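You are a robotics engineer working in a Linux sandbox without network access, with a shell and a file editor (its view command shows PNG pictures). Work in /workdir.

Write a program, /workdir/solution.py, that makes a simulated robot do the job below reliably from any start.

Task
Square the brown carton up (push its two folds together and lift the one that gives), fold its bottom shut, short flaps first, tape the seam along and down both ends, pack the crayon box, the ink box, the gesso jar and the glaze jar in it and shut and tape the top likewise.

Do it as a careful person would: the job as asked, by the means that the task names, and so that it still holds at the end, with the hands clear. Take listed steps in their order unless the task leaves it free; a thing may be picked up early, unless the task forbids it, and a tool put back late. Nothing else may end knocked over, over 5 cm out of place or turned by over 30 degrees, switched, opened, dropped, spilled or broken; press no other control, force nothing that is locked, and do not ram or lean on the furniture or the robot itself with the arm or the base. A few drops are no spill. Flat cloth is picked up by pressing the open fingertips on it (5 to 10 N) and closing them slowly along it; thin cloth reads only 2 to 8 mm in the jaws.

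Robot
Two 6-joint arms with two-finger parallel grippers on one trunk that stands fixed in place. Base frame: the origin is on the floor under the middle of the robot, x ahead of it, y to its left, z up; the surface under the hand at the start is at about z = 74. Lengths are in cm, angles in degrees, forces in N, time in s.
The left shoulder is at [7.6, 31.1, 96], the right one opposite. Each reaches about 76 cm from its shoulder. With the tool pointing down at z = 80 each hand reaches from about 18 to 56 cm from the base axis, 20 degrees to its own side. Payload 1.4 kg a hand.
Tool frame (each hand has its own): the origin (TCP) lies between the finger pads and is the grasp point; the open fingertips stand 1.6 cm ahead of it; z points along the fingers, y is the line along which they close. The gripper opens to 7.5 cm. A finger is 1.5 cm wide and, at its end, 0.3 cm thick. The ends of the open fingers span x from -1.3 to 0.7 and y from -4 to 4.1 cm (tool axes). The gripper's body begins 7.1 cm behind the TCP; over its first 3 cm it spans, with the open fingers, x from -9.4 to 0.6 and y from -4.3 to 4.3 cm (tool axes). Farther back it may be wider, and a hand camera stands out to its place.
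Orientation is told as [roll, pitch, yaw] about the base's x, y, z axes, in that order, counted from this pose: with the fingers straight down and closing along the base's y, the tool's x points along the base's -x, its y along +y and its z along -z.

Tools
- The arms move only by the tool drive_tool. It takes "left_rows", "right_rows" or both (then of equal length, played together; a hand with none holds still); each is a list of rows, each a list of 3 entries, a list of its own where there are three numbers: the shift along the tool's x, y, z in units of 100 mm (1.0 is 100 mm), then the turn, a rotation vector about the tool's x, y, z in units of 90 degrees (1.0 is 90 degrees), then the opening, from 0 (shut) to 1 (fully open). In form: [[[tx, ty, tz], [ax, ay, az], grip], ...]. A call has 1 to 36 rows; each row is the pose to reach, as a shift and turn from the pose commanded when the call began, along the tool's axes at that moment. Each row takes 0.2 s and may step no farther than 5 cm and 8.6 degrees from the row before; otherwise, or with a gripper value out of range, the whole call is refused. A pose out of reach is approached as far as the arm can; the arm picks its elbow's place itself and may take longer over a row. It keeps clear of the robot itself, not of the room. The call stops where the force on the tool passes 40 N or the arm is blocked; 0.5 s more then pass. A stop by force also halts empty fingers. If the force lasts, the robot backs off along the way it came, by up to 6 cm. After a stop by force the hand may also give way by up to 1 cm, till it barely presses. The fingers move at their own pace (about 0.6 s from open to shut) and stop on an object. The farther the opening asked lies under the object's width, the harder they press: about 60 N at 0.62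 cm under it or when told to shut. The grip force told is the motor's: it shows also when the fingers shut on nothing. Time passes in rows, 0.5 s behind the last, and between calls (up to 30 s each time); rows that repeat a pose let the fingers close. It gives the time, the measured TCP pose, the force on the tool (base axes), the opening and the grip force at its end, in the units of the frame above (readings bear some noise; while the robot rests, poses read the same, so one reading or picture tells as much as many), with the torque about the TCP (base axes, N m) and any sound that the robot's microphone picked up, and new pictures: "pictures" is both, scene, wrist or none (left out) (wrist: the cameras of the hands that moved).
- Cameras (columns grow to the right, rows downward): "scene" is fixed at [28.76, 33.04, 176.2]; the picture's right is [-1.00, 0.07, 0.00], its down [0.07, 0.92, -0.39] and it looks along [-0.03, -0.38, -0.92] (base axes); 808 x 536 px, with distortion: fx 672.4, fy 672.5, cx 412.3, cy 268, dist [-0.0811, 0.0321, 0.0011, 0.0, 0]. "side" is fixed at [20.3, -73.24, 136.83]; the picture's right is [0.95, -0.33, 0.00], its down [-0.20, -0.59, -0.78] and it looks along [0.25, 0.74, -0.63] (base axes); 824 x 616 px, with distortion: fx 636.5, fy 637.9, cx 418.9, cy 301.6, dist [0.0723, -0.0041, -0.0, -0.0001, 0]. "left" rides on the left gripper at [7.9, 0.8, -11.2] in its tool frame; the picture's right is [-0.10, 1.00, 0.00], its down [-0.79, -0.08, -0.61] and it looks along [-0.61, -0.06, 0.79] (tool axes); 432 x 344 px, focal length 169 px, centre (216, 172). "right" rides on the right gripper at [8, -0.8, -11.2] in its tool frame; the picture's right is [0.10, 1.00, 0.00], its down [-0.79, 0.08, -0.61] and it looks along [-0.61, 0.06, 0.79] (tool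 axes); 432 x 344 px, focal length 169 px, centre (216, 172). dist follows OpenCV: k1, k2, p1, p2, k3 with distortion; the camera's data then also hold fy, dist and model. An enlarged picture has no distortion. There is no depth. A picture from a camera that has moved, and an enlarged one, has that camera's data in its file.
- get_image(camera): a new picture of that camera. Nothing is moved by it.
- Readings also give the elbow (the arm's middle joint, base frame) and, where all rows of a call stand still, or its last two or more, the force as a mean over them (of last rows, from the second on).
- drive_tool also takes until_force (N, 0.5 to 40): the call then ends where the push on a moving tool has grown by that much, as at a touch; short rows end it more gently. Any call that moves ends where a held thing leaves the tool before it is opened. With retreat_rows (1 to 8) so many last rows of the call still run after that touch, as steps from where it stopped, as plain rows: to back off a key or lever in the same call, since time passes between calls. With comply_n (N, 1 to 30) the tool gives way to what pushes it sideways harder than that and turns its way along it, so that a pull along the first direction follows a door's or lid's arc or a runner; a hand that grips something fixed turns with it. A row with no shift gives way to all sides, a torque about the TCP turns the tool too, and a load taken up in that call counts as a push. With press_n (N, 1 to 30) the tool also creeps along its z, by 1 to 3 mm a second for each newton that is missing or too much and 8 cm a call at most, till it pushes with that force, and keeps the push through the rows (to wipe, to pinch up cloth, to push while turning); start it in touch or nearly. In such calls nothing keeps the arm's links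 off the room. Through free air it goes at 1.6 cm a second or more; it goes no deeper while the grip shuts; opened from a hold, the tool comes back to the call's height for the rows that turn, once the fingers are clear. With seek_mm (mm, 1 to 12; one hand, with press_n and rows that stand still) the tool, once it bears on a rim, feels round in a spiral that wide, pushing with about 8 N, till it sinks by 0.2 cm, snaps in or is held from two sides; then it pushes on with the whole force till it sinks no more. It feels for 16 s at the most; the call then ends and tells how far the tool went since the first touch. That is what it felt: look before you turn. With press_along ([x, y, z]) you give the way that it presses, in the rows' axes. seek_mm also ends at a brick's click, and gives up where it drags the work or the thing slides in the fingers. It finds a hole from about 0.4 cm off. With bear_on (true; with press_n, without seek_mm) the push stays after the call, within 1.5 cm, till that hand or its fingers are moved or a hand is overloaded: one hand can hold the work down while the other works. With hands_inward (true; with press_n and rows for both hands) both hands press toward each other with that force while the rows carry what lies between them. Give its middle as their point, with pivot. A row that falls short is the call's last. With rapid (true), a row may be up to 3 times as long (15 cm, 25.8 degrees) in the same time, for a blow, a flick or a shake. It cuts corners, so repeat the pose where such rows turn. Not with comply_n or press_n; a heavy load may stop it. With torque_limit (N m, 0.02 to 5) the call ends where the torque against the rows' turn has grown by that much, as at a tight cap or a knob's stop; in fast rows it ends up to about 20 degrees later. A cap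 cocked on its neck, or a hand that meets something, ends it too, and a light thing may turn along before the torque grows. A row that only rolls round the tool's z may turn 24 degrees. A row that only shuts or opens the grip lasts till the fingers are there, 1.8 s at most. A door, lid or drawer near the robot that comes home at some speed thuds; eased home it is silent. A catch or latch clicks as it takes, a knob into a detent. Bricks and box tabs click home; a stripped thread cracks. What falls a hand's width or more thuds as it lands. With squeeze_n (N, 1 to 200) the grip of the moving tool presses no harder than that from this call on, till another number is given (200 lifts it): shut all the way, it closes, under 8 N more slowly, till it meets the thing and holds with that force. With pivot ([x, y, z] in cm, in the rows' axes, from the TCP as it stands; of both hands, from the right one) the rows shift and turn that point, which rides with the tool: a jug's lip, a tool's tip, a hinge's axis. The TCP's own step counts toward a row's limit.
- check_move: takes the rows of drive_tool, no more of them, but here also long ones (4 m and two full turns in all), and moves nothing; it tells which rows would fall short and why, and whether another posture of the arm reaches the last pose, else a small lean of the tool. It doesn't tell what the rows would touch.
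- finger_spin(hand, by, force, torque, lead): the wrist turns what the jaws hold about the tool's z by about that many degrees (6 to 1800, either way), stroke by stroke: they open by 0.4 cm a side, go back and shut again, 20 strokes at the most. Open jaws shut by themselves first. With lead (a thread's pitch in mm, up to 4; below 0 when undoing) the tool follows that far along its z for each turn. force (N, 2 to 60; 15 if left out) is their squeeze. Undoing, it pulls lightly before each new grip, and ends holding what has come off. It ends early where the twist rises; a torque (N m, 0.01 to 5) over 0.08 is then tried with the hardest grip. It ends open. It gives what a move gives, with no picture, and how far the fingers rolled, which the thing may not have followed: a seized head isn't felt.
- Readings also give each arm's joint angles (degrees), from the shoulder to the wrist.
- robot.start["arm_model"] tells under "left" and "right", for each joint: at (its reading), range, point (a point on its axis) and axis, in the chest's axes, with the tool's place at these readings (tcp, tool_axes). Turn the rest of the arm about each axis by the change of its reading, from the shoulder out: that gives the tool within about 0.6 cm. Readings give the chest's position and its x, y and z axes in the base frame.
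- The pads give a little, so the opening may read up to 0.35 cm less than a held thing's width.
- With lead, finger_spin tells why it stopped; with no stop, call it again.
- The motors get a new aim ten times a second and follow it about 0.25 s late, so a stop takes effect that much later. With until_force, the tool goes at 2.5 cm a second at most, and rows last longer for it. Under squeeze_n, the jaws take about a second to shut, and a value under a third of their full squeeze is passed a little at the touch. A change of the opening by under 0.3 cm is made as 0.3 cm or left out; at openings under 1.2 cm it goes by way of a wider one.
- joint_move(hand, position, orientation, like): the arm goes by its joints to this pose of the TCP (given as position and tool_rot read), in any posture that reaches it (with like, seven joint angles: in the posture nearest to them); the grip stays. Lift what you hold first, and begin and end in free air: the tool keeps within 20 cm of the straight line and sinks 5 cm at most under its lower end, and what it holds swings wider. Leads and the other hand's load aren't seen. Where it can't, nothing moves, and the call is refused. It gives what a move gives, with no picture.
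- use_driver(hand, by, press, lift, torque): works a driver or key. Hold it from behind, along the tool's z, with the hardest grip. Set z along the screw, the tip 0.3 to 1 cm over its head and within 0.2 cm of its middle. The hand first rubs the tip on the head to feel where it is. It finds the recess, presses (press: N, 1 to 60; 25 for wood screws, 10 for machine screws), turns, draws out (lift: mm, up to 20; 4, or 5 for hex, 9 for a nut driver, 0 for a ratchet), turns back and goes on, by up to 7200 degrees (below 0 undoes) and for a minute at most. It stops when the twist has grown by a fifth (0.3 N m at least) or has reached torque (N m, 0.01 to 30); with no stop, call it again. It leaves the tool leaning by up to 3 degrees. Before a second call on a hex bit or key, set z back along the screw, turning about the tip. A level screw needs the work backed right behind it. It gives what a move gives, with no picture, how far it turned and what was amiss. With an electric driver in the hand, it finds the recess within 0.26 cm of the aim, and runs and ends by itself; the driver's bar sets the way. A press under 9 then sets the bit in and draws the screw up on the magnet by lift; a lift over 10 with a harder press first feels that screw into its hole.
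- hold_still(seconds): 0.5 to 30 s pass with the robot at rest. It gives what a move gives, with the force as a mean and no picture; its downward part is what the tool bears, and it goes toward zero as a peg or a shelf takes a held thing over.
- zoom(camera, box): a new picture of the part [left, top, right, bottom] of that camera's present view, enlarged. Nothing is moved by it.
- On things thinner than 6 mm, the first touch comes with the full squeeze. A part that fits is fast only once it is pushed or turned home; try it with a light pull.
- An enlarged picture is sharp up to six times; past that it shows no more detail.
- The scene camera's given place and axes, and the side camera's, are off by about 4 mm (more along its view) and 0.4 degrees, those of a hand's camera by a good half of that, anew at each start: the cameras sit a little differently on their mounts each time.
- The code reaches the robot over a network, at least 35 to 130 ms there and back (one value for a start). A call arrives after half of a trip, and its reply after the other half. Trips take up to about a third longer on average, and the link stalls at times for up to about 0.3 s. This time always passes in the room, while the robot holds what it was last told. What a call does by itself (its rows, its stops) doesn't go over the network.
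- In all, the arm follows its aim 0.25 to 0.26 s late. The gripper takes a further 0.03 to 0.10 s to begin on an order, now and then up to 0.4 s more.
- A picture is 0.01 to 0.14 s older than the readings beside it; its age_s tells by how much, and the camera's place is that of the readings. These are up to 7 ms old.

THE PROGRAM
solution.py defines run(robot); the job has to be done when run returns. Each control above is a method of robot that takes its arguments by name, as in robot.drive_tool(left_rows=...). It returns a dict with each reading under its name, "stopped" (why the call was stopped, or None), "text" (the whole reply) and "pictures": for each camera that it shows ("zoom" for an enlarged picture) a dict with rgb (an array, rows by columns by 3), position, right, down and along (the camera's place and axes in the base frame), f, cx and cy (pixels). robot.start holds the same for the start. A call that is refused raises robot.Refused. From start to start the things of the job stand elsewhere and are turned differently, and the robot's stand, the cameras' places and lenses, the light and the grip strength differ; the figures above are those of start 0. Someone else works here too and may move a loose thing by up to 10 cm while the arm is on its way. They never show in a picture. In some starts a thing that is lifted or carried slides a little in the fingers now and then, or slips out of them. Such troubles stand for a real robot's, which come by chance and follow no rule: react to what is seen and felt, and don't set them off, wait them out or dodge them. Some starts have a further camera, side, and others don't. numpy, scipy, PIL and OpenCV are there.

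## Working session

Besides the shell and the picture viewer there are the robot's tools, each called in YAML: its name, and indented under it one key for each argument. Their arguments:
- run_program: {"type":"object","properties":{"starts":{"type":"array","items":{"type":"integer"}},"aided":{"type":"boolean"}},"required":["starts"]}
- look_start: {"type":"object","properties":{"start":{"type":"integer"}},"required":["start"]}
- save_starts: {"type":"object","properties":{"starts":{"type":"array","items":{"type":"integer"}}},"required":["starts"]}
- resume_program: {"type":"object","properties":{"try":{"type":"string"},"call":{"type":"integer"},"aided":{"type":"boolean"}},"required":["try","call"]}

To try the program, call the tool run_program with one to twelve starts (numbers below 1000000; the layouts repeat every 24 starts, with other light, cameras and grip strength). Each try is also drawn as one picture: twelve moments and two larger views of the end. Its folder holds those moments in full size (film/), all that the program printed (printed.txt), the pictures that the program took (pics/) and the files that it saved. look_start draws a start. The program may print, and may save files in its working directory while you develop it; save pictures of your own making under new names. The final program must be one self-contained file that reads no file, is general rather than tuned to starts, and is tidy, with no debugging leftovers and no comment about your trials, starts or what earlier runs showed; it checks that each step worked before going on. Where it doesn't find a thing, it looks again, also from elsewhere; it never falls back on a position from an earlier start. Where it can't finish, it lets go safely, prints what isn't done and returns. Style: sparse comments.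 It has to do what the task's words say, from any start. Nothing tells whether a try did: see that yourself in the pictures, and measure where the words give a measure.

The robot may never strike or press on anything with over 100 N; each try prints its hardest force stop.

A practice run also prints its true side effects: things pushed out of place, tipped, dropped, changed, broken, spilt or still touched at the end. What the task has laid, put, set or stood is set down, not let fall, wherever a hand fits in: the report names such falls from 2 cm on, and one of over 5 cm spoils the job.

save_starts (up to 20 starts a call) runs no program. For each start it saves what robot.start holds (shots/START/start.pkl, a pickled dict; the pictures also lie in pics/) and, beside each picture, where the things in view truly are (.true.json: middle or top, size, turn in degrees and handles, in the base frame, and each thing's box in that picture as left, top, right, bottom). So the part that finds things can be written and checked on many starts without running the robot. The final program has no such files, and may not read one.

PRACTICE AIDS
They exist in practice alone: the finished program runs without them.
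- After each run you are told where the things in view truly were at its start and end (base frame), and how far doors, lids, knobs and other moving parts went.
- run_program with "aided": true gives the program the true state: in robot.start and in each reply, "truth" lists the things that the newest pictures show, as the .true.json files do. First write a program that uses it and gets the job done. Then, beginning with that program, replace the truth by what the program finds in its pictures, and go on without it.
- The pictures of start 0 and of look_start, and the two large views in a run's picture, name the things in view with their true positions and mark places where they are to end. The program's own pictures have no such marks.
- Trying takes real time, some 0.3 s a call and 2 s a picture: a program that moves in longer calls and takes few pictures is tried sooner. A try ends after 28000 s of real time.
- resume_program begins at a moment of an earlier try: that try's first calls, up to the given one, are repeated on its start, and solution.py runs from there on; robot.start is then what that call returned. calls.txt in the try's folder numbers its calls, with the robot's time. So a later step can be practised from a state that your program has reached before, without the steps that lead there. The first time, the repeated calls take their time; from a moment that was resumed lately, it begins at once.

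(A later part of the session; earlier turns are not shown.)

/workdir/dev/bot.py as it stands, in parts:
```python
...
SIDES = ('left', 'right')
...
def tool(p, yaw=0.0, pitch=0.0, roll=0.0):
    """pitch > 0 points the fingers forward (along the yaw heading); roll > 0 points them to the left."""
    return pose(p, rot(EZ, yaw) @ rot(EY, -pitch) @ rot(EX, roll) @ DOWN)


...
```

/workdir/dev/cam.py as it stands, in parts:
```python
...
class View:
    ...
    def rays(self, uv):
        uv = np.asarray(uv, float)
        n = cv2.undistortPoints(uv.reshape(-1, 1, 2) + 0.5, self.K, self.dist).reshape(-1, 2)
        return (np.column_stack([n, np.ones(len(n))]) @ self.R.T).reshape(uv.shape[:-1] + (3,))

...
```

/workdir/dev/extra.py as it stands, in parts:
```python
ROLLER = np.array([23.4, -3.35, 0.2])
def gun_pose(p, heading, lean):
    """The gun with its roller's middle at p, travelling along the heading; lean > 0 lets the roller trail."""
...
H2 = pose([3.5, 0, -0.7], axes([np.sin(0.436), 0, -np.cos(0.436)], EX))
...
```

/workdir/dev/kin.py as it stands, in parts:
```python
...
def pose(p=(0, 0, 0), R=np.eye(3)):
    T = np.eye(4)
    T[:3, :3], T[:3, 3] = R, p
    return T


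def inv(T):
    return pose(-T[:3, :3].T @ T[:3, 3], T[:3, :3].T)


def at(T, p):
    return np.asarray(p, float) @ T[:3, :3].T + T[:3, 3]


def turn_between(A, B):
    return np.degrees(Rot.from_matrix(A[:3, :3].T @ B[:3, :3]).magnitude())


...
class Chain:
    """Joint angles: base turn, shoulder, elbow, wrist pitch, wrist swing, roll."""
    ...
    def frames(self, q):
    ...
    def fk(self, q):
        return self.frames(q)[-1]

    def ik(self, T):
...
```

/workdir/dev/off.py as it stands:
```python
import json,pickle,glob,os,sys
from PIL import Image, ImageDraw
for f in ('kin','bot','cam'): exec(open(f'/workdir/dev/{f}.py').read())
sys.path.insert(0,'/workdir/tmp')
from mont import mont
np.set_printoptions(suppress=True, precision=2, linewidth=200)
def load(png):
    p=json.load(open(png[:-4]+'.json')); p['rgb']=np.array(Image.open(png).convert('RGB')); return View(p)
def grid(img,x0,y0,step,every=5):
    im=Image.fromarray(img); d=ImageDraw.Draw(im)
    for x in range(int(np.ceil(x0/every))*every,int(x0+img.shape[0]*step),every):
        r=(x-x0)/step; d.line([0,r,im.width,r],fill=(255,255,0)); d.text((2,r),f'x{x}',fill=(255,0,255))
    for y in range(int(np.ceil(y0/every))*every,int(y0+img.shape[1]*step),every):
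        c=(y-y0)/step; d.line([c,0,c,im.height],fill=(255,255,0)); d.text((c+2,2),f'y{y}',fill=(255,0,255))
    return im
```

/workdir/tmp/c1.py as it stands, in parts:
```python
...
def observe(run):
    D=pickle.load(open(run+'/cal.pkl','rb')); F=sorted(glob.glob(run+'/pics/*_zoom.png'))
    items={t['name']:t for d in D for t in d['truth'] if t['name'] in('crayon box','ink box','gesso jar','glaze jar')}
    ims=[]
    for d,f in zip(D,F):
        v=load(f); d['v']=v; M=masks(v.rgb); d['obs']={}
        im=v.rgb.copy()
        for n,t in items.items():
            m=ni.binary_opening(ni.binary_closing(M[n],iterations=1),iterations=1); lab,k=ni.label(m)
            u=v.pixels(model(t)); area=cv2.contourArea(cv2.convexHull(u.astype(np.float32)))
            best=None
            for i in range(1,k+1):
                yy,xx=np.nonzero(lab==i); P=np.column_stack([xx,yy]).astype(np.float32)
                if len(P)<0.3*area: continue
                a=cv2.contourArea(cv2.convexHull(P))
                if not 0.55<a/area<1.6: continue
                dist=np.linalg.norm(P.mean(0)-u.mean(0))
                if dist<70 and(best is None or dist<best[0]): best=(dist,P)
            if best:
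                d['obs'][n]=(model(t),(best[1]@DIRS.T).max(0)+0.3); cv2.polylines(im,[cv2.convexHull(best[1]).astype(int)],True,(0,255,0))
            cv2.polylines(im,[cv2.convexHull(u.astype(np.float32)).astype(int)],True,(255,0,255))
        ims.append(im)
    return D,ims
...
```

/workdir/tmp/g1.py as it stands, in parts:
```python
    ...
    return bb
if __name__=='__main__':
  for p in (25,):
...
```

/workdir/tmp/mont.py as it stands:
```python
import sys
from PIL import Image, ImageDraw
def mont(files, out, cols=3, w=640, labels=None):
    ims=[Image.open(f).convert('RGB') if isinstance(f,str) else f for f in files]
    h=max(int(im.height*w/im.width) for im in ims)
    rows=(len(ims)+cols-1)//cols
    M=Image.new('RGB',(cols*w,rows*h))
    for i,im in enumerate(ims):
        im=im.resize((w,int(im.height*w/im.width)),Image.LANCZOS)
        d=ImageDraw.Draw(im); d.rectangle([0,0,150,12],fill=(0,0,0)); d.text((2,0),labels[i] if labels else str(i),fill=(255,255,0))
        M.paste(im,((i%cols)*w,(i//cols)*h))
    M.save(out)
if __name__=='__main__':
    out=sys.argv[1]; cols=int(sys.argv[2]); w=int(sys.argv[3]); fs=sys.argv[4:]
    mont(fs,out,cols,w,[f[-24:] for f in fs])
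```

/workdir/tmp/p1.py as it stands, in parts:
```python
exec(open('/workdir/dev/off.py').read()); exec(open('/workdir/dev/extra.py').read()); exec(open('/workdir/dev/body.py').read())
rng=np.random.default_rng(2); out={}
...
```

View /workdir/tmp/m.png

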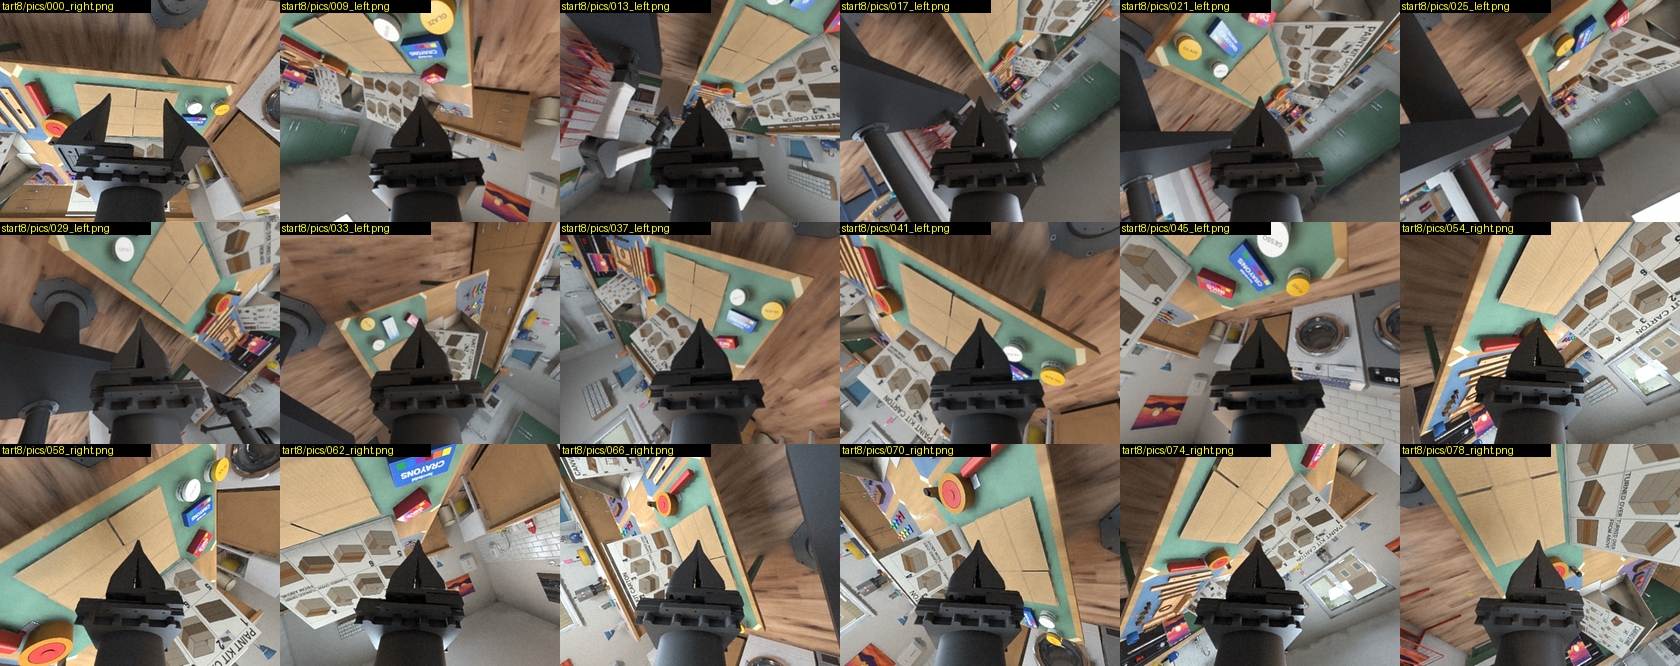

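```bash
cd /workdir; cat > tmp/c4.py <<'E'
exec(open('/workdir/dev/off.py').read()); exec(open('/workdir/dev/extra.py').read()); exec(open('/workdir/dev/body.py').read())
import time
from scipy.optimize import least_squares
sift=cv2.SIFT_create(contrastThreshold=0.02)
ch={s:Chain(s) for s in SIDES}
def small(x): return pose(x[:3],Rot.from_rotvec(np.radians(x[3:6])).as_matrix())
MASK=np.full((344,432),255,np.uint8); cv2.fillPoly(MASK,[np.array([[216,140],[262,215],[312,240],[312,290],[280,344],[150,344],[125,290],[125,235],[170,215]])],0)
def feats(v,wrist):
    g=cv2.cvtColor(v.rgb,cv2.COLOR_RGB2GRAY); k,d=sift.detectAndCompute(g,MASK if wrist else None)
    d=np.sqrt(d/d.sum(1,keepdims=True)); u=np.array([p.pt for p in k])-0.25
    n=v.rays(u)@v.R
    return n/np.linalg.norm(n,axis=1,keepdims=True),d,np.array([p.size for p in k])/v.K[0,0]*57.3
def epi(C,M):
    i,j,na,nb=M[:4]
    a,b=np.einsum('nij,nj->ni',C[i,:3,:3],na),np.einsum('nij,nj->ni',C[j,:3,:3],nb); t=C[j,:3,3]-C[i,:3,3]; t/=np.linalg.norm(t,axis=1,keepdims=True)
    ea,eb=np.cross(t,a),np.cross(t,b)
    return np.degrees((ea*b).sum(1)/np.sqrt((ea**2).sum(1)+(eb**2).sum(1)+1e-3))
def grav(c,q):
    h=lambda F:(0.5*(F[0][2]+F[1][2])*1.0+0.5*(F[1][2]+F[2][2])*1.0+F[3][2]*0.5+at(F[4],[-3,0,-10])[2]*0.9)
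    h0=h(c.frames(q))
    return -np.array([h(c.frames(q+e*0.01))-h0 for e in np.eye(6)])/np.radians(0.01)*9.81/100
def prep(run):
    f=run+'/prep.pkl'
    if os.path.exists(f): return pickle.load(open(f,'rb'))
    D=pickle.load(open(run+'/cal.pkl','rb')); prev={}
    for d in D:
        v=View(d['pic']); d['C']=pose(v.p,v.R); d['n'],d['d'],d['sz']=feats(v,d['s']!='scene')
        if d['s']!='scene':
            c=ch[d['s']]; d['qq']=c.ik(d['T']); d['X']=inv(c.fk(d['qq']))@d['C']; d['g']=grav(c,d['qq']); d['dir']=np.sign(d['qq']-prev.get(d['s'],np.array([0,0,90,80,90,0.]))); prev[d['s']]=d['qq']
    M=[]
    for i,a in enumerate(D):
        for j,b in enumerate(D[:i]):
            if np.linalg.norm(a['C'][:3,3]-b['C'][:3,3])<4: continue
            S=a['d']@b['d'].T; k=S.argmax(1); dist=np.sqrt(np.maximum(2-2*np.partition(S,-2,axis=1)[:,-2:],0))
            ok=np.nonzero((dist[:,1]<0.75*dist[:,0])&(S.argmax(0)[k]==np.arange(len(k))))[0]
            if len(ok)>=6: M.append((np.full(len(ok),i),np.full(len(ok),j),a['n'][ok],b['n'][k[ok]],np.maximum(a['sz'][ok],b['sz'][k[ok]])))
    M=[np.concatenate(x) for x in zip(*M)]
    ok=abs(epi(np.array([d['C'] for d in D]),M))<9; M=[m[ok] for m in M]
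    for d in D: d.pop('d')
    pickle.dump((D,M),open(f,'wb')); return D,M
def solve(cams,sig,M,x=None,scales=(2,0.6,0.2,0.1),its=4):
    x=np.zeros(len(sig)) if x is None else x.copy(); i,j=M[:2]; nz=0.06+0.02*M[4]
    for sc in scales:
        for _ in range(its):
            C=cams(x); e=epi(C,M)
            Ja=np.stack([(epi2(C@small(d*1e-3),C,M)-e)/1e-3 for d in np.eye(6)],1); Jb=np.stack([(epi2(C,C@small(d*1e-3),M)-e)/1e-3 for d in np.eye(6)],1)
            Ci=np.linalg.inv(C); P=np.zeros((len(C),6,len(x)))
            for k in range(len(x)):
                if sig[k]>1e-5:
                    E=Ci@cams(x+np.eye(len(x))[k]*1e-3); P[:,:3,k]=E[:,:3,3]/1e-3; P[:,3:,k]=np.degrees(Rot.from_matrix(E[:,:3,:3]).as_rotvec())/1e-3
            s=np.maximum(nz,sc); w=1/(s**2*(1+(e/s)**2)**2)*0.3
            N=len(C); J=np.zeros((len(e),N,6),np.float32); J[np.arange(len(e)),i]=Ja; J[np.arange(len(e)),j]=Jb; J=J.reshape(len(e),-1); P=P.reshape(-1,len(x))
            H=P.T@(J.T@(J*w[:,None].astype(np.float32)))@P+np.diag(1/sig**2); g=P.T@(J.T@(w*e))+x/sig**2
            x-=np.linalg.solve(H,g)
    e=epi(cams(x),M)
    return x,e,np.linalg.inv(H),np.sum((e/nz)**2/(1+(e/nz)**2))
def epi2(A,B,M):
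    return epi(np.concatenate([A,B]),[M[0],M[1]+len(A),M[2],M[3]])
NAMES=dict(off=[1.5,1.5,1.5,3,3,4],cam=[.15]*3+[.15]*3,flex=[1e-6,.2,.2,1,1,1],lash=[1e-6,.2,.2,.2,.2,.2],drive=[.2]*6,gear=[1]*6,base=[.3,.3,.3,.3,.3,1e-6],link=[.3]*6)
def cams_of(D):
    def cams(x):
        out=[]
        for d in D:
            if d['s']=='scene': out.append(d['C']@small(x[96:])); continue
            y=x[:48].reshape(8,6) if d['s']=='left' else x[48:96].reshape(8,6); c=ch[d['s']]
            c.UPPER,c.FORE,c.WRIST,c.HAND,c.OFFSET=np.array([26.4,25.22,7.39,16.64,4.39])+y[7,:5]
            q=d['qq']+y[0]+y[2]*d['g']+y[3]*np.tanh(d['g']/0.03)+y[4]*d['dir']+y[5]*(d['qq']-[0,0,100,50,90,0])/100
            out.append(pose(c.base)@small(y[6])@pose(-c.base)@c.fk(q)@d['X']@small(y[1]))
        return np.array(out)
    return cams
def sigs(use): return np.r_[np.tile(np.concatenate([np.array(v)*(1 if k in use else 1e-7) for k,v in NAMES.items()]),2),.3,.3,.5,.25,.25,.25]
if __name__=='__main__':
  for run in sys.argv[1:]:
    t0=time.time(); D,M=prep(run); print(run,len(M[0]),'scene',(M[1]<2).sum(),time.time()-t0); cams=cams_of(D)
    x0,e,_,c0=solve(cams,sigs(['off','cam']),M); print('base',np.percentile(abs(e),[25,50,75]).round(3),c0,x0[:12],x0[48:60],x0[96:],time.time()-t0,sep='\n  ')
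    for k in list(NAMES)[2:]:
        x,e,_,c=solve(cams,sigs(['off','cam',k]),M,x0,(0.2,0.1),2); n=list(NAMES).index(k)
        print(k,'%.3f %.0f'%(np.median(abs(e)),c-c0),x[n*6:n*6+6],x[48+n*6:54+n*6])
E
python3 tmp/c4.py runs/042_start{4,8,16}
```

```text
runs/042_start4 42645 scene 3179 11.015877723693848
base
  [0.06 0.14 0.32]
  26053.608462421333
  [ 1.99  1.36 -0.99 -2.87 -1.3   0.62 -0.19  0.14 -0.38 -0.26  0.2   0.2 ]
  [-3.43  1.38 -0.02  3.49 -1.34  3.26 -0.02 -0.04  0.19  0.01  0.01  0.03]
  [ 0.83  0.7  -0.25 -0.41  0.4   2.45]
  19.4246883392334
flex 0.116 -1766 [0.   0.07 0.02 0.14 0.79 0.42] [0.   0.05 0.14 0.2  0.68 1.32]
lash 0.129 -542 [ 0.    0.02 -0.01 -0.01  0.08 -0.  ] [0.   0.03 0.   0.24 0.07 0.09]
drive 0.123 -930 [-0.06 -0.03 -0.04 -0.01 -0.06 -0.02] [-0.04 -0.06 -0.03 -0.04 -0.05 -0.06]
gear 0.110 -2217 [-0.02  0.01 -0.95 -0.73 -0.67  0.02] [-0.21 -0.7  -1.25 -1.03 -0.46 -0.14]
base 0.116 -1667 [-1.13  0.37  0.05  0.21 -0.18  0.  ] [ 1.11 -0.37 -0.25 -0.29 -0.38  0.  ]
link 0.124 -971 [-0.38 -0.43 -0.26 -0.29 -0.03 -0.  ] [-0.34 -0.35 -0.14  0.14 -0.16 -0.  ]
runs/042_start8 40999 scene 2440 13.259467601776123
base
  [0.06 0.13 0.32]
  24836.515048787638
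  [-0.91  1.41 -0.86  1.45 -1.36 -1.31  0.02  0.32 -0.71  0.22 -0.05 -0.05]
  [-0.52  0.92  0.04 -0.4  -0.99 -0.43  0.25  0.23 -0.57  0.23 -0.07 -0.12]
  [-0.06 -0.61 -0.46 -0.32 -0.02 -0.32]
  21.216419219970703
flex 0.114 -1596 [0.   0.06 0.06 0.23 1.03 0.42] [0.   0.05 0.06 0.21 0.57 1.57]
lash 0.129 -382 [ 0.    0.02 -0.01  0.01  0.11  0.01] [0.   0.02 0.   0.06 0.03 0.11]
drive 0.125 -638 [-0.05 -0.04 -0.04 -0.02 -0.05 -0.03] [-0.01 -0.05 -0.04 -0.04 -0.03 -0.06]
gear 0.109 -2164 [-0.23 -0.54 -1.25 -1.   -0.89 -0.01] [-0.3  -0.55 -1.22 -1.02 -0.44 -0.13]
base 0.120 -1124 [-0.03  0.43 -0.33  0.15 -0.04  0.  ] [-0.17 -0.41 -0.11 -0.27 -0.4   0.  ]
link 0.124 -797 [-0.36 -0.42 -0.14 -0.66 -0.01  0.  ] [-0.37 -0.4  -0.23 -0.48  0.03  0.  ]
runs/042_start16 43101 scene 3490 10.711251497268677
base
  [0.05 0.12 0.25]
  24727.70519119151
  [ 1.08  1.12 -0.46 -0.51  0.14 -0.59  0.26  0.37 -0.81 -0.14  0.19  0.08]
  [-1.24  1.2  -0.41  2.92  2.1   0.02 -0.23  0.13 -0.33 -0.2  -0.06  0.02]
  [-0.46 -0.38 -1.27 -0.05  0.22  0.58]
  19.39732313156128
flex 0.102 -1686 [0.   0.05 0.08 0.03 0.87 0.84] [0.   0.04 0.   0.29 0.32 1.8 ]
lash 0.113 -616 [ 0.    0.02 -0.01 -0.    0.11  0.04] [ 0.    0.02 -0.    0.11 -0.01  0.12]
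drive 0.110 -760 [-0.04 -0.05 -0.05 -0.   -0.03 -0.03] [-0.03 -0.06 -0.05 -0.06  0.   -0.02]
gear 0.099 -2006 [-0.11 -0.2  -0.76 -0.48 -0.69 -0.02] [-0.25 -0.48 -1.03 -0.98 -0.19 -0.2 ]
base 0.108 -1135 [-0.41  0.12 -0.12  0.19  0.16  0.  ] [ 0.2  -0.55 -0.42 -0.08 -0.45  0.  ]
link 0.108 -1015 [-0.14 -0.36  0.05 -0.75  0.02 -0.  ] [-0.33 -0.27 -0.26 -0.25 -0.04 -0.  ]
```

```bash
cd /workdir; cat > tmp/c5.py <<'E'
exec(open('/workdir/tmp/c4.py').read().split("if __name__")[0])
def relens(D,M,df,k1,cx=0,cy=0):
    w=np.array([d['s']!='scene' for d in D]); out=list(M)
    for a,idx in ((2,M[0]),(3,M[1])):
        n=M[a]/M[a][:,2:]; p=n[:,:2]+[cx/169,cy/169]; r2=(p**2).sum(1,keepdims=True); m=np.column_stack([p*(1+df+k1*r2),np.ones(len(p))])
        n=np.where(w[idx][:,None],m,n); out[a]=n/np.linalg.norm(n,axis=1,keepdims=True)
    return out
if __name__=='__main__':
  for run in sys.argv[1:]:
    D,M=prep(run); cams=cams_of(D); print({k:v for k,v in D[5]['pic'].items() if k!='rgb'})
    keep=np.random.default_rng(0).random(len(M[0]))<0.4; M=[m[keep] for m in M]
    x0,e,_,c0=solve(cams,sigs(['off','cam','flex','drive']),M); print(c0,np.median(abs(e)))
    for L in ((0.01,0),(-0.01,0),(0,0.01),(0,-0.01),(0,0,1,0),(0,0,-1,0),(0,0,0,1),(0,0,0,-1)):
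        x,e,_,c=solve(cams,sigs(['off','cam','flex','drive']),relens(D,M,*L),x0,(0.2,0.1),2); print(L,'%.3f %.0f'%(np.median(abs(e)),c-c0))
    x,e,_,c=solve(cams,sigs(list(NAMES)),M,x0,(0.2,0.1),3); print('all %.3f %.0f'%(np.median(abs(e)),c-c0))
    for n,k in enumerate(NAMES): print(k,x[n*6:n*6+6],x[48+n*6:54+n*6])
    print(x[96:])
E
python3 tmp/c5.py runs/042_start{4,8}
```

```text
{'position': array([38.2 ,  6.7 , 89.34]), 'right': array([0.91, 0.38, 0.17]), 'down': array([-0.16, -0.05,  0.99]), 'along': array([ 0.38, -0.92,  0.02]), 'f': 169.3, 'cx': 216.0, 'cy': 172.0, 'age_s': 0.047}
9402.85695346017 0.10959127573935704
(0.01, 0) 0.119 348
(-0.01, 0) 0.114 114
(0, 0.01) 0.122 415
(0, -0.01) 0.121 404
(0, 0, 1, 0) 0.115 184
(0, 0, -1, 0) 0.114 188
(0, 0, 0, 1) 0.114 169
(0, 0, 0, -1) 0.112 50
all 0.088 -897
off [ 0.02 -0.55  1.29 -3.75 -1.33  0.77] [-0.97  0.71  0.69  3.   -1.39  3.45]
cam [-0.2   0.02 -0.01 -0.16  0.2   0.21] [ 0.05 -0.04  0.1  -0.01 -0.04 -0.04]
flex [ 0.    0.11 -0.11  0.22  0.21  1.78] [ 0.   -0.01  0.02  0.22  0.26 -0.04]
lash [ 0.   -0.01  0.02 -0.02  0.1  -0.1 ] [0.   0.01 0.01 0.24 0.07 0.01]
drive [-0.07 -0.02 -0.01 -0.01 -0.05 -0.04] [-0.04 -0.02  0.02  0.01 -0.07  0.01]
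gear [ 0.42 -0.58 -0.   -0.11 -0.02  0.01] [ 0.04  0.35 -0.41 -0.28 -0.04 -0.11]
base [-0.95  0.24  0.12  0.04 -0.15  0.  ] [ 1.08 -0.15 -0.01 -0.22 -0.43  0.  ]
link [ 0.04 -0.21  0.07 -0.05  0.03 -0.  ] [-0.03 -0.04 -0.04  0.43 -0.12 -0.  ]
[-0.    0.18  0.18 -0.42 -0.1   0.74]
{'position': array([38.29,  6.77, 89.38]), 'right': array([0.91, 0.38, 0.17]), 'down': array([-0.16, -0.05,  0.99]), 'along': array([ 0.38, -0.92,  0.01]), 'f': 169.3, 'cx': 216.0, 'cy': 172.0, 'age_s': 0.043}
9106.389334464093 0.11238193683807604
(0.01, 0) 0.117 195
(-0.01, 0) 0.121 318
(0, 0.01) 0.125 392
(0, -0.01) 0.124 405
(0, 0, 1, 0) 0.118 232
(0, 0, -1, 0) 0.116 174
(0, 0, 0, 1) 0.117 151
(0, 0, 0, -1) 0.113 50
all 0.097 -571
off [-0.55 -0.09  0.01  1.16 -1.43 -1.24] [-0.21  0.38  0.78 -0.76 -0.99 -0.34]
cam [-0.02  0.05 -0.06  0.33 -0.05 -0.03] [ 0.28  0.06 -0.03  0.26 -0.07 -0.13]
flex [ 0.    0.11 -0.03  0.11 -0.49  1.28] [0.   0.02 0.01 0.09 0.16 0.34]
lash [ 0.   -0.    0.    0.01  0.09 -0.11] [0.   0.01 0.01 0.08 0.06 0.02]
drive [-0.05 -0.02 -0.   -0.01 -0.04 -0.03] [-0.01 -0.04 -0.01  0.   -0.05 -0.03]
gear [ 0.02 -1.16 -0.51 -0.4  -0.85 -0.05] [-0.08 -0.12 -0.5  -0.5  -0.27 -0.  ]
base [ 0.03  0.29 -0.17  0.02 -0.    0.  ] [-0.06 -0.17  0.12 -0.1  -0.43  0.  ]
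link [ 0.05 -0.16 -0.17 -0.3  -0.02  0.  ] [-0.1  -0.19 -0.12 -0.24  0.01  0.  ]
[ 0.04 -0.12  0.05 -0.18  0.15 -0.15]
```

```bash
cd /workdir; cat > tmp/c6.py <<'E'
exec(open('/workdir/tmp/c4.py').read().split("if __name__")[0])
def free(C0,M,sig):
    N=len(C0); y=np.zeros((N,6)); i,j=M[:2]; nz=0.06+0.02*M[4]; S=np.tile(sig,N)
    for _ in range(8):
        C=np.array([c@small(v) for c,v in zip(C0,y)]); e=epi(C,M)
        Ja=np.stack([(epi2(C@small(d*1e-3),C,M)-e)/1e-3 for d in np.eye(6)],1); Jb=np.stack([(epi2(C,C@small(d*1e-3),M)-e)/1e-3 for d in np.eye(6)],1)
        w=1/(nz**2*(1+(e/nz)**2)**2)*0.3
        J=np.zeros((len(e),N,6),np.float32); J[np.arange(len(e)),i]=Ja; J[np.arange(len(e)),j]=Jb; J=J.reshape(len(e),-1)
        y-=np.linalg.solve(J.T@(J*w[:,None].astype(np.float32))+np.diag(1/S**2),J.T@(w*e)+y.ravel()/S**2).reshape(N,6)
    return C,np.median(abs(e))
NAMES['base']=[.5,.5,.3,.3,.3,1e-6]
for run in sys.argv[1:]:
    D,M=prep(run); cams=cams_of(D); print(run,'ik vs read',np.abs([d['q']-d['qq'] for d in D[2:]]).max(0))
    x=None
    for use in (['off','cam'],['off','cam','base'],['off','cam','base','flex'],['off','cam','base','flex','drive','lash'],list(NAMES)):
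        x,e,_,c=solve(cams,sigs(use),M,x,*([(0.2,0.1),3] if x is not None else [])); C0=cams(x); C,m=free(C0,M,[.5,.5,.5,.7,.7,.7])
        dv=np.array([(c@inv(d['X']))[:3,3]-(c0@inv(d['X']))[:3,3] for c,c0,d in zip(C[2:],C0[2:],D[2:])]); da=np.array([turn_between(a,b) for a,b in zip(C[2:],C0[2:])])
        print(use,'med %.3f free %.3f'%(np.median(abs(e)),m),'tcp rms',dv.std(0),'max %.2f'%np.linalg.norm(dv,axis=1).max(),'deg %.2f'%da.mean())
        if len(use)==4:
            for n,k in enumerate(NAMES):
                if k in use: print('   ',k,x[n*6:n*6+6],x[48+n*6:54+n*6])
            print('   ',x[96:])
E
python3 tmp/c6.py runs/042_start{4,8,16}
```

```text
runs/042_start4 ik vs read [0.1  0.15 0.25 0.18 0.14 0.13]
['off', 'cam'] med 0.137 free 0.069 tcp rms [0.14 0.19 0.08] max 0.47 deg 0.30
['off', 'cam', 'base'] med 0.115 free 0.069 tcp rms [0.09 0.1  0.06] max 0.37 deg 0.22
['off', 'cam', 'base', 'flex'] med 0.105 free 0.068 tcp rms [0.07 0.08 0.04] max 0.26 deg 0.15
    off [-0.35 -0.07  0.45 -3.57 -1.39  0.77] [-0.5   0.6  -0.05  3.58 -1.39  3.45]
    cam [-0.23 -0.08 -0.04 -0.15  0.22  0.24] [ 0.08 -0.15  0.36 -0.02 -0.04 -0.05]
    flex [ 0.    0.05 -0.01  0.24  0.81  0.4 ] [0.   0.03 0.06 0.19 0.5  1.46]
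    base [-1.4   0.21  0.15  0.13 -0.33  0.  ] [ 1.32 -0.51 -0.26 -0.14 -0.45  0.  ]
    [-0.07 -0.11 -0.25 -0.46 -0.18  0.44]
['off', 'cam', 'base', 'flex', 'drive', 'lash'] med 0.090 free 0.068 tcp rms [0.06 0.07 0.04] max 0.23 deg 0.12
['off', 'cam', 'flex', 'lash', 'drive', 'gear', 'base', 'link'] med 0.087 free 0.068 tcp rms [0.07 0.06 0.04] max 0.24 deg 0.11
runs/042_start8 ik vs read [0.57 2.63 5.15 2.73 0.38 0.88]
['off', 'cam'] med 0.134 free 0.076 tcp rms [0.11 0.19 0.1 ] max 0.49 deg 0.33
['off', 'cam', 'base'] med 0.119 free 0.075 tcp rms [0.08 0.09 0.05] max 0.32 deg 0.21
['off', 'cam', 'base', 'flex'] med 0.105 free 0.075 tcp rms [0.05 0.07 0.05] max 0.21 deg 0.12
    off [-0.58  0.01 -0.49  1.3  -1.48 -1.22] [-0.24  0.28  0.45 -0.65 -1.   -0.35]
    cam [ 0.    0.21 -0.42  0.42 -0.06 -0.04] [ 0.3   0.11 -0.3   0.31 -0.08 -0.14]
    flex [0.   0.05 0.05 0.26 0.83 0.29] [0.   0.04 0.03 0.33 0.77 1.2 ]
    base [-0.13  0.48 -0.3   0.05 -0.11  0.  ] [-0.34 -0.44 -0.04 -0.14 -0.51  0.  ]
    [-0.13 -0.25 -0.69 -0.21  0.2  -0.19]
['off', 'cam', 'base', 'flex', 'drive', 'lash'] med 0.097 free 0.075 tcp rms [0.05 0.07 0.04] max 0.27 deg 0.11
['off', 'cam', 'flex', 'lash', 'drive', 'gear', 'base', 'link'] med 0.094 free 0.075 tcp rms [0.06 0.08 0.04] max 0.30 deg 0.11
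runs/042_start16 ik vs read [1.35 3.26 4.97 3.28 0.8  2.09]
['off', 'cam'] med 0.119 free 0.067 tcp rms [0.12 0.14 0.08] max 0.42 deg 0.31
['off', 'cam', 'base'] med 0.107 free 0.066 tcp rms [0.09 0.08 0.06] max 0.28 deg 0.22
['off', 'cam', 'base', 'flex'] med 0.095 free 0.066 tcp rms [0.06 0.07 0.04] max 0.22 deg 0.14
    off [ 0.51  0.01 -0.04 -0.72  0.09 -0.5 ] [-0.09  0.64 -0.05  2.8   2.06  0.16]
    cam [ 0.26  0.26 -0.56 -0.01  0.18  0.06] [-0.12  0.11 -0.13 -0.07 -0.11 -0.05]
    flex [0.   0.04 0.07 0.11 0.92 0.55] [ 0.    0.04 -0.01  0.41  0.57  1.42]
    base [-0.6  -0.07 -0.09 -0.03 -0.02  0.  ] [ 0.08 -0.74 -0.39  0.01 -0.53  0.  ]
    [-0.33 -0.12 -1.33 -0.14  0.22 -0.07]
['off', 'cam', 'base', 'flex', 'drive', 'lash'] med 0.089 free 0.066 tcp rms [0.05 0.06 0.03] max 0.16 deg 0.12
['off', 'cam', 'flex', 'lash', 'drive', 'gear', 'base', 'link'] med 0.085 free 0.066 tcp rms [0.06 0.07 0.04] max 0.20 deg 0.13
```

```bash
cd /workdir; cat > tmp/c7.py <<'E'
exec(open('/workdir/tmp/c4.py').read().split("if __name__")[0])
for run in sys.argv[1:]:
    D,M=prep(run)
    for s in SIDES:
        E=[d for d in D if d['s']==s]
        dp=np.array([d['T'][:3,3]-ch[s].fk(d['q'])[:3,3] for d in E]); da=np.array([turn_between(d['T'],ch[s].fk(d['q'])) for d in E])
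        dc=np.array([d['T'][:3,3]-d['cmd'][:3,3] for d in E]); X=np.array([d['X'][:3,3] for d in E])
        print(run,s,dp.mean(0),dp.std(0),da.max(),'cmd',dc.mean(0),dc.std(0),np.mean([turn_between(d['T'],d['cmd']) for d in E]),'X',X.mean(0),X.std(0))
        print('   dq',np.mean([d['qq']-ch[s].ik(d['cmd']) for d in E],0),np.std([d['qq']-ch[s].ik(d['cmd']) for d in E],0))
E
python3 tmp/c7.py runs/042_start{4,8,16}
```

```text
runs/042_start4 left [ 0.    0.   -0.01] [0.03 0.02 0.03] 0.1670535121763117 cmd [-0.   -0.   -0.01] [0.11 0.1  0.09] 0.2965839699353719 X [  7.94   0.76 -11.28] [0.04 0.02 0.02]
   dq [ 0.   -0.03  0.06 -0.08  0.    0.01] [0.18 0.27 0.46 0.35 0.27 0.25]
runs/042_start4 right [-0.    0.01 -0.01] [0.02 0.02 0.03] 0.17737677534996854 cmd [ 0.   -0.01  0.03] [0.09 0.09 0.08] 0.3264875651593432 X [  7.94  -0.71 -11.4 ] [0.09 0.08 0.04]
   dq [ 0.03 -0.04 -0.05  0.06  0.1   0.01] [0.19 0.2  0.26 0.23 0.25 0.31]
runs/042_start8 left [ 0.    0.01 -0.  ] [0.02 0.02 0.02] 0.14988794310700024 cmd [-0.   -0.01  0.01] [0.11 0.07 0.1 ] 0.3097939382026329 X [  7.91   0.77 -11.23] [0.05 0.05 0.02]
   dq [ 0.11  1.74 -1.76 -0.09  0.02  0.13] [0.27 0.38 0.96 0.86 0.25 0.41]
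runs/042_start8 right [ 0. -0. -0.] [0.02 0.03 0.02] 0.19524194684346668 cmd [-0.    0.    0.02] [0.08 0.1  0.08] 0.32003175518068805 X [  7.93  -0.8  -11.38] [0.08 0.07 0.03]
   dq [ 0.02  0.78 -1.68  0.96  0.02  0.05] [0.31 0.65 1.27 0.62 0.23 0.29]
runs/042_start16 left [-0.  0.  0.] [0.02 0.02 0.03] 0.1572906226626486 cmd [-0.01  0.04 -0.  ] [0.07 0.06 0.07] 0.31546839036636193 X [  7.95   0.77 -11.28] [0.03 0.02 0.02]
   dq [ 0.2   1.84 -1.34 -0.8   0.16  0.26] [0.47 0.44 0.92 0.92 0.34 0.6 ]
runs/042_start16 right [ 0. -0.  0.] [0.03 0.03 0.03] 0.12940868466074737 cmd [ 0.01 -0.02  0.01] [0.07 0.06 0.08] 0.3766346695456859 X [  7.92  -0.7  -11.34] [0.11 0.07 0.05]
   dq [ 0.01  1.93 -1.82 -0.2   0.07  0.  ] [0.45 0.62 1.37 0.92 0.36 0.47]
```

```bash
cd /workdir; rm runs/042_start{8,16}/prep.pkl; cat > tmp/c8.py <<'E'
exec(open('/workdir/tmp/c4.py').read().split("if __name__")[0])
NAMES['base']=[.6,.6,.3,.3,.3,1e-6]
DM=[prep(r) for r in sys.argv[1:]]
FLEX=np.array([0,.04,.04,.25,.75,1.0])
def sub(M,idx):
    ok=np.isin(M[0],idx)&np.isin(M[1],idx); m=np.full(100,-1); m[idx]=np.arange(len(idx))
    return [m[M[0][ok]],m[M[1][ok]]]+[a[ok] for a in M[2:]]
def fit(D,M):
    D=[dict(d,qq=d['qq']+FLEX*d['g']-0.04*d['dir']) if d['s']!='scene' else d for d in D]
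    return solve(cams_of(D),sigs(['off','cam','base']),M,its=3)[0]
W=[('left',tool([42,2,76],0,20,-28)),('left',tool([42,2,85],0,60,-40)),('left',tool([35,-4,97],-45,80)),('left',tool([40,-5,93],-95,50)),('left',tool([45,15,76],30,10)),
   ('right',tool([45,-38,76],0,25,28)),('right',tool([42,-24,85],0,60,40)),('right',tool([42,-14,92],45,15)),('right',tool([40,-44,77],0,20)),('right',gun_pose([44,-14,93],135,20)@H2)]
def pts(x,D):
    E=[dict(s=s,qq=ch[s].ik(T),g=0,dir=0,X=np.eye(4)) for s,T in W]; y=x.copy(); y[6:12]=0; y[54:60]=0
    C=cams_of(E+[D[0]])(y); P=[c[:3,3] for c in C[:-1]]+[at(C[-2]@inv(H2),ROLLER)]
    G=np.array([[35,0,74],[55,0,74],[35,-35,74],[55,-35,74],[44,-14,92]]); return np.vstack([P,at(C[-1]@inv(D[0]['C']),G)]),C[-1][:3,3]
def err(a,b):
    (A,_),(B,cam)=a,b; d=(B[-5:]-cam); d/=np.linalg.norm(d,axis=1,keepdims=True)
    def r(x):
        e=at(small(x),A-[44,-14,80])+[44,-14,80]-B; e[-5:]-=d*(e[-5:]*d).sum(1,keepdims=True); return e
    return np.linalg.norm(r(least_squares(lambda x:r(x).ravel(),np.zeros(6)).x),axis=1)
ref=[]
for D,M in DM:
    x=fit(D,M); ref.append(pts(x,D)); print(x[:12],x[36:42],'\n',x[48:60],x[84:90],x[96:])
rng=np.random.default_rng(0)
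for n in (6,8,8,10,10,10,12,12):
    idx=np.r_[0,1,np.sort(2+rng.choice(30,n,replace=False)),np.sort(32+rng.choice(30,n,replace=False))]; t0=time.time(); out=[]
    for (D,M),r in zip(DM,ref):
        m=sub(M,idx); e=err(pts(fit([D[i] for i in idx],m),D),r); out.append('%d %.2f/%.2f'%(len(m[0]),e.mean(),e.max()))
    print(n,out,'%.1fs'%((time.time()-t0)/3),idx[2:].tolist(),flush=True)
E
python3 tmp/c8.py runs/042_start{4,8,16}
```

```text
[-0.44  0.37 -0.1  -3.65 -1.28  0.78 -0.2  -0.08  0.05 -0.15  0.2   0.22] [-1.61  0.19  0.17  0.09 -0.31  0.  ] 
 [-0.32  0.59  0.29  3.42 -1.4   3.49  0.08 -0.21  0.44 -0.02 -0.04 -0.05] [ 1.41 -0.56 -0.2  -0.12 -0.56  0.  ] [-0.05 -0.1  -0.01 -0.46 -0.21  0.37]
[-0.53  0.37 -0.69  1.23 -1.38 -1.18 -0.    0.18 -0.09  0.39 -0.07 -0.03] [-0.01  0.24 -0.11  0.02 -0.09  0.  ] 
 [-0.21  0.42  0.44 -0.72 -1.01 -0.34  0.31  0.25 -0.46  0.3  -0.08 -0.14] [-0.23  0.15  0.15 -0.11 -0.59  0.  ] [ 0.   -0.08  0.24 -0.29  0.23 -0.18]
[ 0.51  0.13  0.03 -0.87  0.14 -0.5   0.28  0.    0.11 -0.03  0.17  0.06] [-0.54 -0.26  0.1  -0.09 -0.01  0.  ] 
 [-0.05  0.79 -0.21  2.68  2.05  0.17 -0.11  0.01  0.36 -0.08 -0.13 -0.06] [ 0.22 -0.03 -0.18  0.   -0.58  0.  ] [-0.11 -0.03 -0.22 -0.22  0.26 -0.09]
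6 ['1650 0.08/0.15', '1549 0.12/0.27', '1737 0.07/0.14'] 0.8s [3, 9, 10, 15, 18, 23, 45, 48, 50, 53, 54, 59]
8 ['3223 0.11/0.19', '3053 0.12/0.20', '3196 0.12/0.24'] 1.1s [2, 11, 16, 17, 23, 24, 29, 30, 32, 35, 38, 42, 43, 57, 59, 61]
8 ['3323 0.12/0.19', '3804 0.10/0.26', '3472 0.08/0.14'] 1.1s [12, 21, 22, 25, 27, 28, 29, 31, 40, 41, 43, 45, 46, 48, 52, 53]
10 ['5311 0.10/0.19', '5585 0.14/0.24', '5415 0.05/0.10'] 1.5s [7, 9, 10, 11, 12, 14, 16, 18, 22, 28, 33, 34, 37, 38, 41, 48, 49, 50, 51, 53]
10 ['4442 0.09/0.21', '4253 0.07/0.12', '4600 0.07/0.12'] 1.5s [4, 6, 10, 13, 18, 24, 25, 28, 29, 31, 34, 37, 42, 43, 45, 46, 50, 55, 58, 59]
10 ['5460 0.08/0.16', '4881 0.05/0.09', '5186 0.05/0.09'] 1.6s [2, 8, 12, 13, 14, 16, 20, 21, 25, 26, 32, 34, 35, 48, 49, 53, 55, 56, 58, 59]
12 ['9285 0.09/0.20', '8778 0.06/0.10', '10043 0.06/0.14'] 2.0s [6, 7, 8, 10, 13, 19, 20, 24, 26, 27, 28, 29, 32, 34, 35, 36, 40, 43, 44, 45, 49, 53, 54, 58]
12 ['6861 0.10/0.17', '6478 0.05/0.11', '6713 0.06/0.14'] 1.9s [5, 6, 8, 9, 10, 15, 20, 21, 23, 28, 29, 30, 33, 38, 42, 43, 44, 47, 50, 53, 54, 55, 56, 59]
```

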